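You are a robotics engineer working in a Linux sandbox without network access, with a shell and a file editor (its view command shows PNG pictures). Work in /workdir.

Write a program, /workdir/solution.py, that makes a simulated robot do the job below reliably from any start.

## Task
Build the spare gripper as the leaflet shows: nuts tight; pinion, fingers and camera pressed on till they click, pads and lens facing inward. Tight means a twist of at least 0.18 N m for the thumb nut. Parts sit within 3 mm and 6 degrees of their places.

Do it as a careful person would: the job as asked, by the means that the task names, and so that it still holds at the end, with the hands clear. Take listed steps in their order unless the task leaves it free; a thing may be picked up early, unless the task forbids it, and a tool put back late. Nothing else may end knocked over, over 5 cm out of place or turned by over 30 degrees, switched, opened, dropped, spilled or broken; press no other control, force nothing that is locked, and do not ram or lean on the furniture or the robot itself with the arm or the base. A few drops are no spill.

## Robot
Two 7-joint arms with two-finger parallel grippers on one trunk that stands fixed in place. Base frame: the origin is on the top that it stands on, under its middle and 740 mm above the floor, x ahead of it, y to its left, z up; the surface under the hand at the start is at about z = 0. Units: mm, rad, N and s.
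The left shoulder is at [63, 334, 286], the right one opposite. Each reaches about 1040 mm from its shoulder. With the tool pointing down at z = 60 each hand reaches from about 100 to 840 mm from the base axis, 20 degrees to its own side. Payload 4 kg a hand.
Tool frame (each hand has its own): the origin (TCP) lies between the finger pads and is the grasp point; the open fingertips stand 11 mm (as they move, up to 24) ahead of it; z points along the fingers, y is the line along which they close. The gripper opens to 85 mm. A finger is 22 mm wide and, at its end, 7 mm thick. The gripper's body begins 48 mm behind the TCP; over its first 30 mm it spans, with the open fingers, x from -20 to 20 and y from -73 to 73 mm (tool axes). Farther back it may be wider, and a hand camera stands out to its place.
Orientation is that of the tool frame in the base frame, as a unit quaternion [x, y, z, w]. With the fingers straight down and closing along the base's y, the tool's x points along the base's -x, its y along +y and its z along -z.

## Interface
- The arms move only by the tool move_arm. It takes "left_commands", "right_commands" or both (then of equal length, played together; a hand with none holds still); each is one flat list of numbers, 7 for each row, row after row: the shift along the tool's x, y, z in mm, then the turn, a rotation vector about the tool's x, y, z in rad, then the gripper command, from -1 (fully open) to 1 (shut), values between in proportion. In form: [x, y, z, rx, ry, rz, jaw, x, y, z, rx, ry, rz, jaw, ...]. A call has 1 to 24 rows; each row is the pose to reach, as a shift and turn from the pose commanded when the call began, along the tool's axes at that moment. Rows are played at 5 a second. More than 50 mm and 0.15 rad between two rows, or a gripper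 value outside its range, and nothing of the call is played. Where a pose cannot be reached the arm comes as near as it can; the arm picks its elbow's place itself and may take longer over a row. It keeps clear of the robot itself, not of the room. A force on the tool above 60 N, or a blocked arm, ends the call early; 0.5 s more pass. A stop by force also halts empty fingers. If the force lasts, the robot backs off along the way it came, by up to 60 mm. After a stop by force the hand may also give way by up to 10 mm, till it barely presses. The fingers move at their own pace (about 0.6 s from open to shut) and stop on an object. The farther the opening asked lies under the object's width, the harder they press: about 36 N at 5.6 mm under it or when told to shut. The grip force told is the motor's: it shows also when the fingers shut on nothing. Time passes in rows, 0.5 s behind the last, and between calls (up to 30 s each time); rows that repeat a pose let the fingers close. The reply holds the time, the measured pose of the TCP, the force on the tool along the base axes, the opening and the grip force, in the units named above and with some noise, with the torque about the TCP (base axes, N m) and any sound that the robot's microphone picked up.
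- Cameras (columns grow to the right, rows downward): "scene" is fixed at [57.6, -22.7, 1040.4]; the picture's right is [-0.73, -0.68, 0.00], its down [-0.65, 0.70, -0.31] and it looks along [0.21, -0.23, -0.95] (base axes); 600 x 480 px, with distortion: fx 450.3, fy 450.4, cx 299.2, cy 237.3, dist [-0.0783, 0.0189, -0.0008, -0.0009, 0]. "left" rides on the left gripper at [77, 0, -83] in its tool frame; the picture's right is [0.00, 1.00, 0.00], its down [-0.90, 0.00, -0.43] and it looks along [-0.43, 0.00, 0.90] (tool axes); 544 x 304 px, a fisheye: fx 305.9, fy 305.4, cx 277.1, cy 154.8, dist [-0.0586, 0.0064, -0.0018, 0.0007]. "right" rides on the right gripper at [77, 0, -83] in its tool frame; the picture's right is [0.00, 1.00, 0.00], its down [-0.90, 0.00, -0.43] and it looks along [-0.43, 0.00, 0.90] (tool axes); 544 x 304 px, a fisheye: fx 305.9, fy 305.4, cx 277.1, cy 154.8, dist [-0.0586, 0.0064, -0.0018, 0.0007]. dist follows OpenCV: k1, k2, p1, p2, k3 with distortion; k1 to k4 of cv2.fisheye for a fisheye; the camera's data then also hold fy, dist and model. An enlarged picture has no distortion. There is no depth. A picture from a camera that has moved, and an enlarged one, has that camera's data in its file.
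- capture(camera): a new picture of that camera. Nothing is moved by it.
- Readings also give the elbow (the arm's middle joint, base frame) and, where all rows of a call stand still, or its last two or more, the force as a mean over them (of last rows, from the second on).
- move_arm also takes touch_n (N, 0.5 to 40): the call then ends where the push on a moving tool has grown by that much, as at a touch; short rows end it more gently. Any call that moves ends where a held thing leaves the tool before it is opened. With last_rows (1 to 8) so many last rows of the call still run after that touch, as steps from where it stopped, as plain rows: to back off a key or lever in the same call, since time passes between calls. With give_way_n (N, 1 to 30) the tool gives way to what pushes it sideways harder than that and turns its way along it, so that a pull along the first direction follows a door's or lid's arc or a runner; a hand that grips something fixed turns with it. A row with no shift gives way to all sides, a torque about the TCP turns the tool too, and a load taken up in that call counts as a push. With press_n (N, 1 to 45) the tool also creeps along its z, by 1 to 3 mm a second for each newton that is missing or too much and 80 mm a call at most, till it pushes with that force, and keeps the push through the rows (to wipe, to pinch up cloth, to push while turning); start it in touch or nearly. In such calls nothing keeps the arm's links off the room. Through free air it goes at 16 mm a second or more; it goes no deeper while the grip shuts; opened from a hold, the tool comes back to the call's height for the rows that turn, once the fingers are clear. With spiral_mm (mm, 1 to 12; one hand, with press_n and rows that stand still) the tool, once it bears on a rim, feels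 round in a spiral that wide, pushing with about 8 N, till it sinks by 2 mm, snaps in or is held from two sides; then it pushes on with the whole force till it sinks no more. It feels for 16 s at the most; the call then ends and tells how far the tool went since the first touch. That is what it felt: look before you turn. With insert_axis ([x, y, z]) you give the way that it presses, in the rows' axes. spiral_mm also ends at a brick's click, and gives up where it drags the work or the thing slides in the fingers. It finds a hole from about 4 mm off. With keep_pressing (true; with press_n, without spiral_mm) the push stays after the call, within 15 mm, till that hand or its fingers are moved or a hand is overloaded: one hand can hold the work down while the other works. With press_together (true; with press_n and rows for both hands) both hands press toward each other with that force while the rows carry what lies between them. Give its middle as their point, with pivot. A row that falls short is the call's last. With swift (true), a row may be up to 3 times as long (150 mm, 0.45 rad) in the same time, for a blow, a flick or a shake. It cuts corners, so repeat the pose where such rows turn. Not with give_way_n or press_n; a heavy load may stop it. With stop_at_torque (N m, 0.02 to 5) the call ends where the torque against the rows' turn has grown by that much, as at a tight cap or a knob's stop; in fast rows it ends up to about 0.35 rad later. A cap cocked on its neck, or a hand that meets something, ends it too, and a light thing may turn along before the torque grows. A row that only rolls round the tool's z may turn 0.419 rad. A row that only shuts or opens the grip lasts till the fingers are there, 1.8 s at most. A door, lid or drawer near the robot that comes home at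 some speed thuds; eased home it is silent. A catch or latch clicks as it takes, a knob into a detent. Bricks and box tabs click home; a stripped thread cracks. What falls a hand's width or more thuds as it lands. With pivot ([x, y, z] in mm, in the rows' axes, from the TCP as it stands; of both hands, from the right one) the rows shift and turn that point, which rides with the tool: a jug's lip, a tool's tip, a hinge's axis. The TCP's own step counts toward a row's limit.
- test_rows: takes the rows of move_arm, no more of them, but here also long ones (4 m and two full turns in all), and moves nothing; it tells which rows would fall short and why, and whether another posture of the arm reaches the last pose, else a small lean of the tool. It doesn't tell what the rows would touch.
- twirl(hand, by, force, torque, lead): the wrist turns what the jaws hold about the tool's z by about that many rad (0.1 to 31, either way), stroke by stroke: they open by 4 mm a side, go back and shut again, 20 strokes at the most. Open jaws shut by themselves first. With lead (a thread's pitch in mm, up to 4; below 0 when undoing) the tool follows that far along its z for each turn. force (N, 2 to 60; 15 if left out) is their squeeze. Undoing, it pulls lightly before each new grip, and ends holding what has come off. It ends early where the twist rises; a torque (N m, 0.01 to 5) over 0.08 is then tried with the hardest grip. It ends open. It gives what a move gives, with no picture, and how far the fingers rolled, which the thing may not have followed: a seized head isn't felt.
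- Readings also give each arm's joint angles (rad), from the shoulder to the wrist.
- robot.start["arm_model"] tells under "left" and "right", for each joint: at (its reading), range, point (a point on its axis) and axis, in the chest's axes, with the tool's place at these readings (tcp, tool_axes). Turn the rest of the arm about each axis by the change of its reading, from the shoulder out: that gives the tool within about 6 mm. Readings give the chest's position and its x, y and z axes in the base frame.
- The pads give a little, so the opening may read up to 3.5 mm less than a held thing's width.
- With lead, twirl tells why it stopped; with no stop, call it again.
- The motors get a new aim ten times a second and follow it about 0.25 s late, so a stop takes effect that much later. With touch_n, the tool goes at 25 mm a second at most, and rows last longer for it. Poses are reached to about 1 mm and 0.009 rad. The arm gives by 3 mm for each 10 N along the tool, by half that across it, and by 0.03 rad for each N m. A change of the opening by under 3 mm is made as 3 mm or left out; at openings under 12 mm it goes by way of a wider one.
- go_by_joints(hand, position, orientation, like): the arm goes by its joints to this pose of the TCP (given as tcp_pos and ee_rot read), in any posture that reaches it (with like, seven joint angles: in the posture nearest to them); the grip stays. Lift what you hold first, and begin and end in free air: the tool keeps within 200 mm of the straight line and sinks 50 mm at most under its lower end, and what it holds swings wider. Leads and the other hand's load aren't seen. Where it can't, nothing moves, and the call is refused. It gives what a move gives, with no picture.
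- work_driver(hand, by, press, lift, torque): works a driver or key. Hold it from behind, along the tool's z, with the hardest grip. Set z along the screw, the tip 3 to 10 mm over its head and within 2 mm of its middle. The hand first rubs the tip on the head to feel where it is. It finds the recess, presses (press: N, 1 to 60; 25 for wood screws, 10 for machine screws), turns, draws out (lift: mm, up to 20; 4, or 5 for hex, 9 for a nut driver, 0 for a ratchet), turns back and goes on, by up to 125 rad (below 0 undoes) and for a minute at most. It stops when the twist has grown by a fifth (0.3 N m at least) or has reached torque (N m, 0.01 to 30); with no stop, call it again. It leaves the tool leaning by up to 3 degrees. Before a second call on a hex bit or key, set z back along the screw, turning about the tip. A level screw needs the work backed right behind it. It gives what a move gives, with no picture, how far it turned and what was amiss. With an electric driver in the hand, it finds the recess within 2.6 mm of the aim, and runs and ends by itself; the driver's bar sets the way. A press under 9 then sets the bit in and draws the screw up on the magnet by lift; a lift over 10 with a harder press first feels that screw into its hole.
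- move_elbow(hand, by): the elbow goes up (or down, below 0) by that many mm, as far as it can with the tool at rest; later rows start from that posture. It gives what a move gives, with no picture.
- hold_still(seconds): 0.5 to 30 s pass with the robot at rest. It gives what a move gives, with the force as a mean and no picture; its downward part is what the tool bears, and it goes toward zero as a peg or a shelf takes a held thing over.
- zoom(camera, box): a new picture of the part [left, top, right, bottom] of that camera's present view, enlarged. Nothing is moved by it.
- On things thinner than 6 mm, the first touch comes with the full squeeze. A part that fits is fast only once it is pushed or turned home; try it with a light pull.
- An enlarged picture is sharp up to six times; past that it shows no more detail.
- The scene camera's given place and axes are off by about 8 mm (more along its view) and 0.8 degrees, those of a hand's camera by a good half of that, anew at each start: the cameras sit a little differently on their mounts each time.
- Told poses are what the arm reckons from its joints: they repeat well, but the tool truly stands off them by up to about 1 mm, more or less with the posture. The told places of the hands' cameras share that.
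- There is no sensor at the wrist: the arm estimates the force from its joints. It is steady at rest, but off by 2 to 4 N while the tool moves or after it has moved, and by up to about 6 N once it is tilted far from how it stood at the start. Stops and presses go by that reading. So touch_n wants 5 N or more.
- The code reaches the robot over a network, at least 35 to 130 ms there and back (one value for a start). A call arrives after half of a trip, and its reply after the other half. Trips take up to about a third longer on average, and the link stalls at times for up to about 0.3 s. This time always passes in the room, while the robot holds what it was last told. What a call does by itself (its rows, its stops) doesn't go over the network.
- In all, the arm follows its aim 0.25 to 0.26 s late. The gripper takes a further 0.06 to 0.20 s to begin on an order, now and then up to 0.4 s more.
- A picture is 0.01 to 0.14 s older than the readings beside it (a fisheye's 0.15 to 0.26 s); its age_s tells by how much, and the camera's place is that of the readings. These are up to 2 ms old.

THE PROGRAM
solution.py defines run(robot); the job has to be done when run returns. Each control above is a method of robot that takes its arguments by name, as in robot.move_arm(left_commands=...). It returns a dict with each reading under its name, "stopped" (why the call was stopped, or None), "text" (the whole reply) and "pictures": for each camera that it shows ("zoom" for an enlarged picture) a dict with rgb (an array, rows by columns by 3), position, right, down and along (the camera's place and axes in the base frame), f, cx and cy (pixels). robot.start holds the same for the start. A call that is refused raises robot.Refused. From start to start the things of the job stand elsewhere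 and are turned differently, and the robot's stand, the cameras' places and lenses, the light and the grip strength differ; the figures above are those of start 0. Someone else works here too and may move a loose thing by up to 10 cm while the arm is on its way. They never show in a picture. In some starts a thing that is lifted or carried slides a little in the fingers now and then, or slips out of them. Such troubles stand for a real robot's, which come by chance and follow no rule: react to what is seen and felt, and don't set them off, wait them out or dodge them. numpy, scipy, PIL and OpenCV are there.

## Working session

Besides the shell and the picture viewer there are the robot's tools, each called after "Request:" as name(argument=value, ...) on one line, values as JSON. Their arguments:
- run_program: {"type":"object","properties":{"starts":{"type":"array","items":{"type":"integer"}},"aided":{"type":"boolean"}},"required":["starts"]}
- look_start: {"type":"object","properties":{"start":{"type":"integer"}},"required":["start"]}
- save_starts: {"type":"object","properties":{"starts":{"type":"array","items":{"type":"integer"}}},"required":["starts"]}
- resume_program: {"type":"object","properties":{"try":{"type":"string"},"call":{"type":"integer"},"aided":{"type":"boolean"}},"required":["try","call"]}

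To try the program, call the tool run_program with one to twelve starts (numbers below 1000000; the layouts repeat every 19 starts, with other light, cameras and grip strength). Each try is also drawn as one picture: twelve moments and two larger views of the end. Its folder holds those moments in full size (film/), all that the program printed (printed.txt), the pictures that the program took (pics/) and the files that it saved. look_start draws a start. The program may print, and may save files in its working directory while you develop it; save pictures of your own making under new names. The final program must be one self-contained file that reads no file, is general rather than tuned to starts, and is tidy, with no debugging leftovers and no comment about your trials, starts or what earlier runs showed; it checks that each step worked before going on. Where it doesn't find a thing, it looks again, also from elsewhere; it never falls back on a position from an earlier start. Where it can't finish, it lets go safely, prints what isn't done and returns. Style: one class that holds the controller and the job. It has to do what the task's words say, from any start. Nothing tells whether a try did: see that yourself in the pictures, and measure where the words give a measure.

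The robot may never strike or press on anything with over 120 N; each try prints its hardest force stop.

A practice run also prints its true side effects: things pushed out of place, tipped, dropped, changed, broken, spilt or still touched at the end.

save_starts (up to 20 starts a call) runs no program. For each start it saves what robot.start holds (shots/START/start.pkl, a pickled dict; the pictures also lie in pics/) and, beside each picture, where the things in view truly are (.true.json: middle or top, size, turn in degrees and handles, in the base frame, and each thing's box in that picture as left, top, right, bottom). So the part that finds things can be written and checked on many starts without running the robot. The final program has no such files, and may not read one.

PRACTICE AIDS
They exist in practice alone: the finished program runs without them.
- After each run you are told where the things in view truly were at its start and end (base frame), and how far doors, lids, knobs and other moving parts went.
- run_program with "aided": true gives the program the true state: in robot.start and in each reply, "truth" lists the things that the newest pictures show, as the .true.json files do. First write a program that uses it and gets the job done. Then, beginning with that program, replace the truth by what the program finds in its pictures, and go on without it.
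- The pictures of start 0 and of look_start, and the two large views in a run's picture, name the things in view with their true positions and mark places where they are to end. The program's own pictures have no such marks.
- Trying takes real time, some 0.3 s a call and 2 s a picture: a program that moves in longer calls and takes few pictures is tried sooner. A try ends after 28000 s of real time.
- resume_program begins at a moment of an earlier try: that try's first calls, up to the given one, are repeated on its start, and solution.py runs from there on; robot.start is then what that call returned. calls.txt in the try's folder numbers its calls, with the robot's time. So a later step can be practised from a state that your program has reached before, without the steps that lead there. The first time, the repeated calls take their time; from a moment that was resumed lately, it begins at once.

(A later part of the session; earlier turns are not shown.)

```bash
cd /workdir; ls; wc -l src/*; ls runs | tail -20; cat runs/042_start3/log.txt | head -150
```

```text
dev
pics
runs
shots
solution.py
src
start0
   168 src/a_geom.py
   204 src/b_models.py
   237 src/c_vision.py
   240 src/cc_find.py
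   114 src/d_arm.py
   521 src/e_job.py
   182 src/ef_look.py
   461 src/f_work.py
  2127 total
037_start123
038_start119
039_start128
040_start124
041_start130
041_start131
041_start132
041_start133
041_start134
041_start135
041_start136
041_start137
041_start138
041_start139
041_start140
041_start141
042_start0
042_start1
042_start2
042_start3
===== getting ready 0.00
  #1 1.60 move_ l  [459.3 -25.9 371.1] lean 0 F [0.0, 0.3, 0.1] M [-0.06, -0.02, -0.01] w 25.50 g 0.10  
  #2 2.60 hold_ l {'seconds': 0.5} [459.3 -25.9 371.2] lean 0 F [-0.2, 0.3, 0.0] M [-0.06, -0.03, -0.01] w 25.50 g 0.10  
  #4 3.90 move_ l  [459.3 -26.  371.1] lean 0 F [-0.1, 0.3, 0.0] M [-0.06, -0.05, 0.01] w 55.50 g 0.00  
  #5 4.90 hold_ l {'seconds': 0.5} [459.3 -26.  371.1] lean 0 F [0.0, 0.2, 0.1] M [-0.03, 0.01, 0.0] w 55.50 g 0.00  
  #7 6.20 move_ l  [459.3 -26.  371.1] lean 0 F [-0.1, 0.1, 0.0] M [-0.03, -0.03, 0.01] w 85.10 g 0.10  
  #8 7.20 hold_ l {'seconds': 0.5} [459.3 -26.  371.1] lean 0 F [0.0, 0.2, 0.1] M [-0.05, -0.02, 0.0] w 85.10 g 0.00  
calib [ 2.65  4.4   7.04  0.4   0.   -0.17]
  #11 9.50 move_ r  [ 208.  -781.4  302.3] lean 0 F [0.0, -0.1, 0.0] M [0.0, -0.02, 0.0] w 24.80 g 0.10  
  #12 10.50 hold_ r {'seconds': 0.5} [ 208.  -781.4  302.3] lean 0 F [0.0, -0.1, 0.0] M [0.02, -0.02, 0.01] w 24.80 g 0.10  
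  #14 11.80 move_ r  [ 208.  -781.4  302.3] lean 0 F [0.0, -0.1, 0.0] M [0.01, -0.01, 0.01] w 54.80 g 0.10  
  #15 12.80 hold_ r {'seconds': 0.5} [ 208.  -781.4  302.3] lean 0 F [0.0, -0.2, -0.1] M [0.03, -0.02, 0.0] w 54.80 g 0.10  
  #17 14.00 move_ r  [ 208.  -781.4  302.3] lean 0 F [0.0, -0.2, -0.1] M [0.04, -0.01, 0.01] w 85.10 g 0.10  
  #18 15.10 hold_ r {'seconds': 0.5} [ 208.  -781.4  302.3] lean 0 F [0.0, -0.2, 0.0] M [0.03, 0.0, 0.01] w 85.10 g 0.00  
calib [ 2.48  4.    9.09 -0.63 -0.03  0.02]
  #21 21.60 go_by r  [ 169.6 -260.1  419.8] lean 0 F [-0.7, -0.8, -0.6] M [0.1, -0.22, 0.1] w 85.10 g 0.10 [-0.4  -0.38  1.18  1.56  0.36  1.73 -0.48] 
  #22 29.00 go_by l  [-749.8  190.1  420. ] lean 0 F [0.9, -0.5, 0.2] M [0.14, 0.33, -0.02] w 85.10 g 0.00 [ 0.11 -0.04  0.11  1.53  0.    1.64 -0.  ] 
  #23 32.70 go_by r  [ 92.3   7.9 372.5] lean 0 F [-1.1, -0.1, -2.1] M [0.07, -0.21, 0.08] w 85.10 g 0.10 [-0.97 -0.23  0.03  1.85  0.    1.53 -0.58] 
  #24 33.80 hold_ r {'seconds': 0.5} [ 92.6   7.7 372.8] lean 0 F [-1.0, 0.0, -2.1] M [0.08, -0.2, 0.07] w 85.10 g 0.00  
  #26 38.00 go_by r  [ 42.52 142.44 288.32] lean 30 F [0.7, -0.9, -0.2] M [0.29, 0.11, 0.08] w 85.10 g 0.20 [-0.63 -0.33 -0.01  2.31 -0.24  0.67 -0.76] 
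  #27 39.00 hold_ r {'seconds': 0.5} [ 42.72 142.54 288.52] lean 30 F [0.6, -0.9, -0.1] M [0.29, 0.11, 0.06] w 85.10 g 0.00  
  #29 43.50 go_by r  [ 84.89  42.95 235.42] lean 30 F [0.6, 0.4, -0.2] M [-0.17, 0.2, 0.11] w 85.10 g 0.10 [-0.8   0.34 -0.02  1.84  0.03  1.48 -1.9 ] 
  #30 44.60 hold_ r {'seconds': 0.5} [ 84.79  42.95 235.32] lean 30 F [0.7, 0.4, -0.3] M [-0.18, 0.21, 0.1] w 85.10 g 0.10  
  #32 48.80 go_by r  [-72.53  63.13 235.13] lean 30 F [-0.3, -1.9, -0.6] M [0.12, -0.1, -0.07] w 85.10 g 0.10 [ 0.39  0.04 -0.14  2.23  0.4   1.26 -1.3 ] 
  #33 49.80 hold_ r {'seconds': 0.5} [-72.43  63.13 235.13] lean 30 F [-0.3, -1.8, -0.6] M [0.11, -0.09, -0.08] w 85.10 g 0.10  
fit 1 housing share 0.70 len 4996 change [-1.74 -0.34 -0.73 -0.03 -0.05 -0.22]
  #35 52.70 go_by r  [ 68.46 -31.61 252.97] lean 29 F [0.2, 0.3, -0.9] M [-0.05, -0.01, -0.13] w 85.10 g 0.10 [-0.2  -0.13  0.03  2.32  0.47  1.26 -1.08] 
  #36 53.80 hold_ r {'seconds': 0.5} [ 68.26 -31.21 252.77] lean 29 F [0.2, 0.1, -0.7] M [-0.05, -0.01, -0.11] w 85.10 g 0.10  
ident 3 [134. 102.  15.] ['motor', 'cover'] cover 0.84/152 cover 0.83/150 cover 0.89/149 TRUE [ 1.   0.9 -3.5] tilt 0 cpu 0.98
ident 4 [-76. 124.  15.] ['finger'] finger 0.94/151 finger 0.67/54 TRUE [-0.3 -0.   1.1] tilt 92 cpu 0.39
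ident 5 [ 39. 144.  15.] ['motor', 'rack', 'cover', 'nut', 'camera'] rack 0.79/106 cover -1.10/-0 cover -0.93/-0 TRUE [ 1.3  1.2 -1.8] tilt 5 cpu 1.69
ident 6 [-15. 142.  15.] ['pinion'] pinion 0.80/127 pinion 0.49/-3 TRUE [-0.9 -0.2  2.7] tilt 16 cpu 0.42
ident 7 [ -91. -221.   15.] ['nut'] nut 0.69/17 nut 0.51/1 TRUE [-1.1  2.5 -2.4] tilt 0 cpu 0.32
survey 2 4 parts
  #43 62.20 go_by r  [-120.23  176.09  252.78] lean 29 F [0.1, 0.1, -1.7] M [-0.17, 0.05, 0.03] w 85.10 g 0.00 [ 0.    0.43  0.01  1.63 -0.1   1.59 -2.11] 
  #44 63.30 hold_ r {'seconds': 0.5} [-120.03  175.89  252.98] lean 29 F [0.1, 0.2, -1.6] M [-0.19, 0.05, 0.02] w 85.10 g 0.10  
ident 9 [-143.  218.   15.] ['motor', 'cover', 'nut', 'camera'] motor 0.89/126 camera 0.76/65 camera 0.80/54 TRUE [ 0.6  1.  -0.5] tilt 0 cpu 1.76
ident 10 [-238. -189.   15.] ['rack', 'nut', 'camera'] rack 0.79/90 nut 0.71/19 nut 0.56/6 TRUE [-1.3  2.9 -3.6] tilt 0 cpu 0.99
ident 11 [-181.   73.   15.] ['rack', 'nut', 'camera'] nut 0.93/60 nut 0.66/23 rack 0.01/-99 TRUE [ 0.3  1.6 -1.3] tilt 0 cpu 0.64
survey 8 7 parts
  #49 71.60 go_by r  [192.44 308.02 252.63] lean 29 F [-0.9, 0.6, -2.2] M [-0.18, 0.12, -0.04] w 85.10 g 0.10 [-0.29  0.67  0.03  1.2   0.45  1.5  -0.86] 
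  #50 72.70 hold_ r {'seconds': 0.5} [192.04 308.02 252.93] lean 29 F [-0.9, 0.6, -2.2] M [-0.19, 0.13, -0.04] w 85.10 g 0.10  
ident 13 [195. 118.  15.] ['motor', 'cover', 'nut', 'camera'] cover 0.82/197 cover 0.80/158 cover 0.66/82 TRUE [1.2 1.2 0.4] tilt 0 cpu 1.73
ident 14 [180.  67.  15.] ['motor', 'rack', 'cover', 'nut', 'camera'] cover 0.84/204 cover 0.78/148 cover 0.65/78 TRUE [1.4 1.3 0.6] tilt 0 cpu 2.20
ident 15 [317. 100.  15.] ['finger'] finger 0.88/146 finger 0.47/-14 TRUE [ 1.7  2.1 -0.2] tilt 92 cpu 0.52
ident 16 [188. 244.  15.] ['motor', 'rack', 'cover', 'nut', 'camera'] camera 0.85/82 camera 0.61/30 motor 0.46/-9 TRUE [ 0.5  0.9 -0.8] tilt 0 cpu 2.15
ident 17 [244. -43.  15.] ['bracket'] bracket 0.95/74 bracket 0.94/73 bracket 0.70/26 TRUE [7.2 1.5 4.3] tilt 0 cpu 0.68
ident 18 [331. 139.  15.] ['motor', 'cover', 'nut', 'camera'] cover -1.20/-0 nut 0.27/-19 nut 0.33/-20 TRUE [-103.5   39.9  -78.9] tilt 0 cpu 1.34
ident 19 [ 43. 162.  15.] ['motor', 'cover', 'nut', 'camera'] nut 0.63/9 nut 0.39/-8 cover -0.23/-46 TRUE [-91.9 238.8  -2.1] tilt 0 cpu 1.25
survey 12 10 parts
  #59 87.20 go_by r  [-166.83  295.09  289.79] lean 8 F [-0.3, -0.4, -0.7] M [0.31, -0.07, -0.11] w 85.10 g 0.10 [ 0.22  0.35 -0.06  1.49  0.14  1.37 -0.11] 
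  #60 90.10 go_by r  [-388.82   56.59  326.19] lean 11 F [0.6, -0.5, -2.3] M [0.03, 0.32, 0.13] w 85.10 g 0.10 [ 0.68  0.04 -0.2   1.78 -0.17  1.24  0.67] 
  #61 92.50 go_by r  [-334.39 -119.3   252.94] lean 29 F [0.6, 0.6, -1.7] M [-0.22, 0.29, -0.07] w 85.10 g 0.00 [ 1.07  0.14  0.03  2.05 -0.39  1.34  1.26] 
  #62 93.60 hold_ r {'seconds': 0.5} [-334.59 -119.    252.94] lean 29 F [0.6, 0.6, -1.7] M [-0.23, 0.3, -0.07] w 85.10 g 0.00  
ident 21 [ -98. -216.   15.] ['rack', 'nut', 'camera'] nut 0.85/47 nut 0.57/13 rack 0.45/-5 TRUE [-0.3 -1.3 -0.7] tilt 0 cpu 0.93
survey 20 11 parts
SAVED getting_ready call 64
===== motor 93.60
  #65 99.00 go_by r  [-199.82  223.79  146.09] lean 30 F [0.9, -0.4, -1.5] M [-0.16, 0.32, -0.09] w 85.10 g 0.00 [ 0.54  0.62 -0.04  1.71  0.35  1.25  2.42] 
  #66 100.10 hold_ r {'seconds': 0.5} [-199.92  223.69  146.19] lean 30 F [0.8, -0.4, -1.5] M [-0.15, 0.31, -0.09] w 85.10 g 0.00  
  #68 104.30 go_by r  [-86.61 239.03 145.68] lean 30 F [-0.2, 0.0, -1.6] M [0.04, 0.14, -0.05] w 85.10 g 0.20 [-0.37  0.54  0.    1.87 -0.49  1.09  1.24] 
  #69 105.40 hold_ r {'seconds': 0.5} [-86.71 239.03 145.68] lean 30 F [-0.2, 0.1, -1.5] M [0.03, 0.14, -0.06] w 85.10 g 0.00  
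ident 22 [-141.  216.   36.] ['motor'] motor 0.83/275 motor 0.68/121 TRUE [-0.2  0.3 -0.9] tilt 0 cpu 1.24
fit 23 motor share 0.83 len 832 change [ 0.72 -1.    0.4  -0.5  -0.39 -0.16]
fit 24 motor share 0.45 len 674 change [ 1.2  -0.2  -1.02  0.7  -2.4  -0.06]
fit 25 motor share 0.45 len 674 change [-1.2   0.2  -1.02 -0.7   2.4  -0.06]
LOCATED motor [-142.03  216.88   24.8 ] tilt 0 TRUE [-0.2  0.3 -0.9] tilt 0
plan 3.13 left leans 14.94 15.06 w 30 gc 0.55 hov 75 to [ 0.  0. 24.] cpu 2.39
  #71 112.60 go_by r  [165.4   78.09 334.43] lean 2 F [0.7, -0.9, -1.2] M [0.14, 0.25, 0.0] w 85.10 g 0.00 [-0.43  0.07  0.53  1.71 -0.05  1.41  0.36] 
  #72 115.80 go_by r  [ 169.7  -276.96  420.53] lean 0 F [0.6, 0.5, -1.6] M [-0.14, 0.18, -0.16] w 85.10 g 0.00 [-0.4  -0.38  1.18  1.56  0.36  1.73 -0.49] 
  #73 117.80 go_by l  [-477.93  225.33  518.38] lean 26 F [0.6, 1.1, 0.8] M [0.03, 0.07, 0.02] w 85.10 g 0.10 [ 0.37  0.04 -0.16  1.25 -0.19  1.43  0.34] 
  #74 120.80 go_by l  [-137.55  216.77  120.12] lean 15 F [1.0, 2.2, 0.6] M [-0.21, 0.08, 0.02] w 85.10 g 0.00 [ 0.99  0.94 -0.03  1.02 -0.11  0.96  0.52] 
  #75 122.50 move_ l  [-138.05  217.27  120.42] lean 15 F [-0.1, 1.4, 1.0] M [-0.12, -0.14, -0.05] w 41.40 g 0.10  
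  #76 122.50 test_ l  [-138.05  217.27  120.42] lean 15 F [-0.1, 1.4, 1.0] M [-0.12, -0.14, -0.05] w 41.40 g 0.10  every row is in reach
  #77 123.50 move_ l  [-138.37  217.18  100.42] lean 15 F [0.0, -0.1, 0.3] M [-0.14, 0.06, -0.1] w 41.40 g 0.20  
fit 26 motor share 0.80 len 279 change [ 0.6   0.01 -0.17  0.01  0.13  0.09]
  #79 124.30 move_ l  [-138.47  217.18  100.62] lean 15 F [0.0, -0.1, 0.3] M [-0.11, 0.05, -0.09] w 41.40 g 0.10  
  #80 127.50 move_ l {'touch_n': 10} [-139.03  216.61   45.42] lean 15 F [0.4, 1.0, 1.5] M [-0.13, 0.05, 0.08] w 41.40 g 0.00  
  #81 129.00 move_ l  [-139.43  216.91   45.42] lean 15 F [0.4, -0.3, 0.5] M [0.11, -0.06, -0.01] w 30.00 g 26.80  
  #82 130.50 move_ l {'touch_n': 18} [-139.01  217.3    65.02] lean 15 F [1.0, -0.8, -1.5] M [0.03, 0.17, 0.04] w 30.00 g 27.30  
  #83 132.20 move_ l  [-137.75  217.07  120.92] lean 15 F [0.1, -0.1, -1.6] M [0.02, -0.06, -0.08] w 30.00 g 26.90  
load 27 True share 0.87 [ 0.03 -0.01  0.05 -0.37 -0.03  0.04] TRUE [-0.1 -0.1 -0.2] tilt 0
  #85 134.10 go_by l  [  3.46  -0.12 142.65] lean 15 F [0.7, -0.5, -0.1] M [0.01, 0.11, 0.04] w 30.00 g 26.50 [ 1.38  1.09 -0.01  0.61 -0.04  1.18  0.19] 
  #86 134.10 test_ l  [  3.46  -0.12 142.65] lean 15 F [0.7, -0.5, -0.1] M [0.01, 0.11, 0.04] w 30.00 g 26.50  every row is in reach
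  #87 134.10 test_ l  [  3.46  -0.12 142.65] lean 15 F [0.7, -0.5, -0.1] M [0.01, 0.11, 0.04] w 30.00 g 26.50  every row is in reach
  #88 135.30 move_ l  [ -1.7   43.68 159.48] lean 15 F [-1.8, -0.8, -0.8] M [-0.03, -0.32, 0.07] w 30.00 g 26.20  
  #89 136.50 move_ l  [ -1.5   43.88 160.38] lean 15 F [-0.8, 0.2, -1.1] M [-0.21, -0.15, -0.1] w 44.40 g 0.10  
  #90 137.60 hold_ l {'seconds': 0.5} [ -1.6   43.88 160.18] lean 15 F [-1.1, 0.4, -1.1] M [-0.22, -0.2, -0.12] w 44.40 g 0.00  
  #91 138.50 move_ l  [  3.56   0.38 143.35] lean 15 F [0.3, -0.3, 0.6] M [0.09, -0.19, -0.14] w 44.40 g 0.00  
  #92 140.20 move_ l  [  3.46   0.08 142.45] lean 15 F [-0.4, 0.0, 0.5] M [0.01, -0.19, -0.12] w 0.00 g 19.50  
TROUBLE motor: dropped
SAVED trouble93 call 93
  #94 141.30 hold_ l {'seconds': 0.5} [  3.46   0.08 142.55] lean 15 F [-0.2, -0.1, 0.3] M [0.02, -0.17, -0.1] w 0.00 g 19.30  
  #95 142.30 move_ l  [  3.46   0.08 142.55] lean 15 F [-0.2, -0.1, 0.5] M [0.01, -0.17, -0.11] w 24.80 g 0.10  
SEARCH motor
SAVED search95 call 95
  #96 144.90 go_by l  [-382.88  305.08  334.92] lean 8 F [-0.5, 0.1, -0.1] M [0.0, -0.2, -0.07] w 24.80 g 0.10 [ 0.7   0.53  0.01  1.07 -0.03  1.41  0.11] 
  #97 147.40 go_by l  [-749.76  173.83  421.23] lean 0 F [0.4, -0.5, -0.2] M [-0.03, 0.06, 0.08] w 24.80 g 0.00 [ 0.08 -0.04  0.08  1.53  0.    1.64  0.  ] 
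  #98 152.30 go_by r  [ 86.68  42.99 235.69] lean 29 F [0.5, 0.7, -0.1] M [-0.35, 0.08, 0.03] w 85.10 g 0.00 [-0.79  0.34 -0.02  1.84  0.03  1.48 -1.89] 
  #99 153.00 move_ r  [ 86.88  42.99 235.89] lean 29 F [0.5, 0.8, -0.2] M [-0.35, 0.09, 0.03] w 85.10 g 0.00  
  #100 154.10 hold_ r {'seconds': 0.5} [ 86.88  42.99 235.89] lean 29 F [0.4, 0.7, -0.2] M [-0.34, 0.07, 0.03] w 85.10 g 0.00  
  #102 157.90 go_by r  [-70.61  62.87 235.77] lean 30 F [-2.3, -1.0, -1.2] M [0.18, -0.18, -0.03] w 85.10 g 0.10 [ 0.25  0.04 -0.29  2.23  0.4   1.26 -1.3 ] 
  #103 158.70 move_ r  [-70.51  62.97 235.67] lean 30 F [-2.3, -1.0, -1.2] M [0.2, -0.18, -0.04] w 85.10 g 0.00  
  #104 159.80 hold_ r {'seconds': 0.5} [-70.51  62.97 235.67] lean 30 F [-2.4, -1.1, -1.3] M [0.2, -0.19, -0.03] w 85.10 g 0.10  
changed 28
changed 29
ident 30 [-122.  130.    7.] ['motor'] motor 0.73/35 motor 0.70/32 TRUE [ 35.6 160.8  31.9] tilt 90 cpu 0.69
SEARCHED found
  #106 163.90 go_by r  [-87.28 184.25 111.05] lean 30 F [0.9, 0.4, -0.7] M [-0.19, 0.31, 0.03] w 85.10 g 0.10 [-0.08  0.66  0.    1.78 -0.07  1.22 -2.02] 
  #107 164.90 hold_ r {'seconds': 0.5} [-87.47 184.15 111.55] lean 30 F [0.8, 0.3, -0.6] M [-0.19, 0.3, 0.03] w 85.10 g 0.10  
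  #109 168.20 go_by r  [-169.71  122.09  111.  ] lean 30 F [0.7, -1.0, -1.3] M [0.09, -0.01, -0.1] w 85.10 g 0.00 [ 0.84  0.44  0.    2.3   0.65  0.8  -1.43] 
  #110 169.20 hold_ r {'seconds': 0.5} [-169.61  122.09  111.  ] lean 30 F [0.6, -1.0, -1.3] M [0.08, -0.02, -0.1] w 85.10 g 0.10  
ident 31 [-111.  129.    1.] ['motor'] motor 0.35/-39 motor 0.32/-61 TRUE [ 54.4 196.   22.3] tilt 90 cpu 0.99
fit 32 motor share 0.19 len 773 change [-1.91  2.36  0.56 -0.32  3.19 -3.94]
fit 33 motor share 0.22 len 262 change [ 0.4  -1.03 -0.55  1.36  1.47 -3.69]
fit 34 motor share 0.22 len 262 change [-0.4   1.04 -0.55 -1.36 -1.48 -3.7 ]
SEARCH motor
SAVED search111 call 111
  #112 175.40 go_by r  [ 86.68  43.69 236.09] lean 29 F [2.1, 0.5, -1.9] M [-0.11, 0.35, 0.01] w 85.10 g 0.00 [-0.8   0.34 -0.02  1.84  0.03  1.48 -1.9 ] 
  #113 176.20 move_ r  [ 86.58  43.69 235.79] lean 30 F [2.0, 0.4, -1.8] M [-0.11, 0.34, 0.01] w 85.10 g 0.10  
  #114 177.20 hold_ r {'seconds': 0.5} [ 86.58  43.69 235.89] lean 30 F [2.0, 0.4, -1.8] M [-0.1, 0.33, 0.01] w 85.10 g 0.00  
  #116 181.10 go_by r  [-70.81  62.97 235.77] lean 30 F [-0.5, -0.5, -1.6] M [0.04, -0.12, -0.11] w 85.10 g 0.10 [ 0.27  0.04 -0.27  2.22  0.4   1.26 -1.31] 
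  #117 181.80 move_ r  [-70.71  63.07 235.77] lean 30 F [-0.5, -0.6, -1.6] M [0.05, -0.12, -0.12] w 85.10 g 0.10  
  #118 182.90 hold_ r {'seconds': 0.5} [-70.71  63.07 235.77] lean 30 F [-0.5, -0.6, -1.5] M [0.06, -0.13, -0.12] w 85.10 g 0.00  
changed 35
changed 36
ident 37 [-122.  130.    7.] ['motor'] motor 0.76/38 motor 0.72/33 TRUE [ 34.7 160.8  27. ] tilt 90 cpu 0.74
SEARCHED found
  #120 186.80 go_by r  [-85.27 183.05 114.15] lean 30 F [-0.2, 1.8, 0.0] M [-0.39, 0.07, -0.02] w 85.10 g 0.10 [-0.06  0.65  0.04  1.78 -0.08  1.23 -2.  ] 
  #121 187.90 hold_ r {'seconds': 0.5} [-85.27 182.75 114.25] lean 30 F [-0.4, 1.9, 0.3] M [-0.42, 0.04, -0.02] w 85.10 g 0.10  
  #123 191.00 go_by r  [-166.61  121.19  114.1 ] lean 29 F [0.5, -1.2, -0.7] M [0.2, 0.2, -0.03] w 85.10 g 0.00 [ 0.83  0.42 -0.    2.31  0.64  0.8  -1.42] 
  #124 192.10 hold_ r {'seconds': 0.5} [-166.61  121.29  114.1 ] lean 29 F [0.5, -1.0, -1.0] M [0.16, 0.2, -0.06] w 85.10 g 0.10  
ident 38 [-108.  128.    4.] ['motor'] motor 0.30/-69 motor 0.26/-87 TRUE [ 39.  188.7   2.5] tilt 90 cpu 1.09
fit 39 motor share 0.19 len 945 change [ 0.94 -0.56  2.37 -4.68  1.46  0.26]
fit 40 motor share 0.26 len 431 change [ 0.67  1.7  -2.45  5.53 -1.    1.58]
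fit 41 motor share 0.26 len 431 change [-0.67 -1.7  -2.45 -5.53  1.    1.58]
SEARCH motor
SAVED search125 call 125
  #126 198.40 go_by r  [ 86.98  43.59 236.39] lean 30 F [1.6, 1.7, -2.8] M [-0.16, 0.4, 0.19] w 85.10 g 0.00 [-0.8   0.34 -0.03  1.83  0.03  1.48 -1.9 ] 
  #127 199.20 move_ r  [ 86.68  43.49 236.19] lean 30 F [1.7, 1.6, -2.7] M [-0.15, 0.4, 0.18] w 85.10 g 0.00  
  #128 200.20 hold_ r {'seconds': 0.5} [ 86.68  43.59 236.19] lean 30 F [1.7, 1.7, -2.7] M [-0.16, 0.4, 0.21] w 85.10 g 0.00  
  #130 204.10 go_by r  [-70.71  63.27 235.97] lean 29 F [0.4, -1.9, -1.5] M [0.22, 0.05, 0.06] w 85.10 g 0.00 [ 0.24  0.04 -0.29  2.22  0.4   1.26 -1.3 ] 
  #131 204.90 move_ r  [-70.71  63.27 235.87] lean 29 F [0.4, -1.9, -1.5] M [0.21, 0.05, 0.07] w 85.10 g 0.00  
  #132 205.90 hold_ r {'seconds': 0.5} [-70.71  63.27 235.87] lean 29 F [0.4, -1.8, -1.5] M [0.2, 0.05, 0.06] w 85.10 g 0.00  
changed 42
changed 43
ident 44 [-123.  129.    7.] ['motor'] motor 0.79/41 motor 0.70/32 TRUE [ 35.5 160.7  31.6] tilt 90 cpu 0.72
SEARCHED found
  #134 209.90 go_by r  [-88.48 183.55 111.45] lean 30 F [1.0, 1.8, -1.9] M [-0.29, 0.34, 0.09] w 85.10 g 0.10 [-0.09  0.66 -0.01  1.78 -0.06  1.22 -2.03] 
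  #135 211.00 hold_ r {'seconds': 0.5} [-88.17 183.65 111.65] lean 30 F [1.0, 1.2, -1.8] M [-0.26, 0.33, 0.05] w 85.10 g 0.00  
```

```bash
cd /workdir; cat src/ef_look.py
```

```text
    # ------------------------------------------------------------ finding the bench and the parts

    def settle(self):
        self.call("hold_still", seconds=0.5)

    def refine(self, thing, T, views, slack, schedule):
        """A thing's pose as pictures show it, with the share of its edges that they bear out."""
        blinds = self.blinds(thing)
        if self.load:
            blinds.append((self.load.part.form, self.tool() @ inverse(self.load.grip)))
        return fit_pose(thing.kind.look if hasattr(thing, "kind") else thing.form, T, views, slack, schedule, blinds)

    def flipped(self, part, T, views):
        """Fits of a part in the poses that may be mistaken for this one."""
        return [self.refine(part, T @ flip, views, [4, 4, 4, 6, 6, 6], (2, 1, 0.7, 0.4)) for flip in part.kind.flips]

    def inspect(self, points, distance, without, views=(), count=2):
        """Adds pictures of some points, each from another side."""
        views = list(views)
        for _ in range(count):
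            self.go_look(points, distance, views, without)
            self.settle()
            views.append(self.shoot(points, 25))
        return views

    def lay_out(self, frame, keep_out, doubt=0.0):
        """Takes the bench to stand round a pose of the housing, with a space that the arms keep out of."""
        self.housing, self.site = Record(form=HOUSING, T=frame), frame
        self.floors = [Record(form=form, T=frame) for form in FLOORS]
        self.bounds = [Record(form=form, T=frame @ shift(-doubt, -doubt)) for form in WALLS]
        self.bounds.append(Record(form=shape([(keep_out, "unknown")]), T=frame))
        self.fixed = [self.housing] + [Record(form=form, T=frame) for form in FITTINGS + [RAILS]]

    def find_kit(self):
        """Finds the housing and the leaflet, at first from high above all that stands on the bench."""
        views = [make_view(picture) for picture in self.robot.start["pictures"].values()]
        close, everywhere = [], box(-1200, 600, -400, 600, 0, 265)
        for _ in range(5):
            self.lay_out(find_bench(views + close), everywhere, 45)
            self.choose_rests()
            self.go_look(apply(self.site, HOUSING.corners), 430, close, (self.housing,))
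            self.settle()
            close.append(self.shoot())
            fit = find_housing(close[-1], self.site, self.blinds(self.housing))
            if fit.share > 0.68:
                break
        else:
            raise RuntimeError("the housing was not found")
        self.lay_out(fit.T, box(-360, 380, 210, 560, 0, 270))
        views = []
        for _ in range(3):
            self.go_look(apply(self.site, slab(-150, 150, 250, 330, 0)), 430, views)
            self.settle()
            views.append(self.shoot())
            leaflet = find_leaflet(close + views, self.site)
            if leaflet.share > 0.62 and leaflet.length > 900:
                self.bounds.pop()
                self.fixed.append(Record(form=ROUND_LEAFLET, T=leaflet.T))
                break
        views = self.housing.views = self.inspect(apply(self.site, HOUSING.corners), 300, (self.housing,))
        fit = self.refine(self.housing, self.site, views, [3, 3, 2, 0.1, 0.1, 2], (4, 3, 2, 1, 0.6))
        self.site = self.housing.T = fit.T
        self.choose_rests()

    def lay_flat(self, view, without=()):
        """Masks all known things in a picture and takes the table's tone from the rest; gives its top view."""
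        limbs = [(LIMB, shift(*centre)) for hand, q in view.joints.items()
                 for centre in ball_centres(self.arms[hand], q[None])[0, :7 if hand == view.hand else None]]
        blinds = [(form, T) for form, T in self.blinds(*without) if form is not RAILS]
        view.mask, view.table = shadow_mask(view, view.blinds + limbs + blinds), self.table[view.hand]
        eye, ray = view.T[:3, 3], view.T[:3, :3] @ np.r_[(view.size / 2 - view.centre) / view.f, 1]
        centre, half = apply(inverse(self.site), eye - ray * eye[2] / ray[2]), min(eye[2] * 300 / view.f[0], 320)
        view.table = self.table[view.hand] = table_tone(top_view(view, self.site, centre, half, 4), view.table)
        if view.changed is not None:
            view.mask = shadow_mask(view, view.blinds + limbs)
        return top_view(view, self.site, centre, half, 2)

    def identify(self, kinds, views, near, spread, without=(), floors=()):
        """Fits of these kinds of part to what pictures show about a point, the likeliest first."""
        fits = []
        for view in views:
            self.lay_flat(view, without)
        for kind in kinds:
            for floor in floors or kind.floors:
                found = recognise(kind, views, self.site, np.r_[near[:2], floor], spread, self.blinds(*without))
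                fits += [Record(**vars(fit), kind=kind) for fit in found]
        return sorted(fits, key=merit, reverse=True)

    def loose(self, kind):
        return [part for part in self.parts if part.kind is kind and not among(part, self.placed.values())]

    def lacking(self, kinds):
        """Whether fewer parts of one of these kinds are known than the leaflet needs."""
        return any(sum(part.kind is kind for part in self.parts) < sum(step.kind is kind for step in STEPS)
                   for kind in kinds)

    def forget(self, part):
        self.parts = [other for other in self.parts if other is not part]
        self.lost_at = apply(part.T, part.form.middle)

    def enlist(self, fits):
        """Adds the likeliest of some fits to the known parts, if it is borne out and not among them yet."""
        if fits and fits[0].share > FAIR_SHARE + 0.06:
            part = Record(kind=fits[0].kind, form=fits[0].kind.form, T=fits[0].T, regrips=0, tries=0)
            if not any(other.kind is part.kind and clash(part, other) for other in self.parts):
                self.parts.append(part)

    def spot_parts(self, view):
        """Adds the parts that a wide picture shows and that aren't known yet; gives the points that it has shown."""
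        tried = []
        while True:
            top = self.lay_flat(view)
            patches = [patch for patch in blobs(top, 2) if self.lacking(patch.kinds)
                       and all(np.linalg.norm(patch.points.mean(0) - centre) > 12 for centre in tried)]
            if not patches:
                return top.points[ndimage.minimum_filter(within(view, project(view, top.points)), 15) & top.known]
            patch = max(patches, key=lambda patch: len(patch.points))
            tried.append(patch.points.mean(0))
            close = self.shoot(patch.points, 20)
            near = tried[-1] + (view.T[:3, 3] - tried[-1]) * 12 / view.T[2, 3]
            spread = 15 + np.linalg.norm(patch.points - tried[-1], axis=1).max() / 2
            self.enlist(self.identify(patch.kinds, [close], near, spread))

    def search_housing(self, kind):
        """Looks for a missing part on the housing: where pictures of that differ from those after the last step."""
        built, views = [self.housing, *self.placed.values()], []
        for earlier in built[-1].views:
            self.travel(earlier.hand, earlier.joints[earlier.hand], earlier.tool)
            self.set_jaws(OPEN)
            self.settle()
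            views.append(self.shoot(*earlier.framing))
            views[-1].changed = differences(views[-1], earlier, gap(earlier.T, built[-1].T)[0])
        for view in views:
            for patch in sorted(blobs(self.lay_flat(view), 2), key=lambda patch: -len(patch.points))[:4]:
                if self.lacking([kind]) and among(kind, patch.kinds):
                    near = first_hit(built + self.floors, view.T[:3, 3], patch.points.mean(0))
                    self.enlist(self.identify([kind], views, near, 30, floors=[near[2]]))

    def survey(self, kinds, near):
        """Looks over the bench, beginning near a point, till all parts of these kinds are known."""
        x, y = np.mgrid[-900:551:25, -320:531:25].reshape(2, -1)
        cells = apply(self.site, np.c_[x, y, np.full(len(x), 8)])
        cells = cells[np.min([np.linalg.norm(cells - arm.shoulder, axis=1) for arm in self.arms.values()], 0) < 850]
        cells = cells[np.min([clearance(thing.form, thing.T, cells, 20) for thing in self.fixed + self.stand], 0) > 10]
        around = np.linalg.norm(cells[:, None] - cells, axis=2) < 150
        looks, views = np.zeros(len(cells)), []
        while self.lacking(kinds) and len(views) < 26:
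            patch = around[(around @ (np.exp(-np.linalg.norm(cells - near, axis=1) / 200) * 0.08 ** looks)).argmax()]
            earlier = [view for view in views if within(view, project(view, cells[patch])).mean() > 0.6]
            self.go_look(cells[patch], 380, earlier)
            self.settle()
            views.append(self.shoot())
            seen = cKDTree(self.spot_parts(views[-1])).query(cells)[0] < 8
            looks += np.maximum(seen, 0.4 * patch)

    def locate(self, kind):
        """A loose part of a kind, measured from two sides, or from more where its pose is in doubt."""
        for _ in range(4):
            if self.lacking([kind]):
                self.search_housing(kind)
                self.survey([kind], self.lost_at)
            if not self.loose(kind):
                self.parts = list(self.placed.values())
                break
            part = min(self.loose(kind), key=lambda p: (apart(p.form, p.T, [self.housing], 20) > 15, p.tries))
            views, points = [], apply(part.T, part.form.corners)
            for count in (2, 1):
                views = self.inspect(points, 190 + part.form.radius, (part,), views, count)
                fits = self.identify([part.kind], views, points.mean(0), 25, (part,))
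                fits.append(self.refine(part, part.T, views, [4, 4, 4, 6, 6, 6], (4, 3, 2, 1, 0.7, 0.4)))
                fits += self.flipped(part, max(fits, key=merit).T, views)
                best, *others = distinct(part.kind, sorted(fits, key=merit, reverse=True), 20, 2)
                doubt = any(merit(fit) > 0.9 * merit(best) for fit in others)
                if best.share < 0.55 or best.share > FAIR_SHARE + 0.04 and not doubt:
                    break
            if best.share > FAIR_SHARE:
                part.T = best.T
                self.parts = [other for other in self.parts
                              if other is part or among(other, self.placed.values()) or not clash(part, other)]
                return part
            self.forget(part)
        raise RuntimeError(f"no {kind.name} was found")
```

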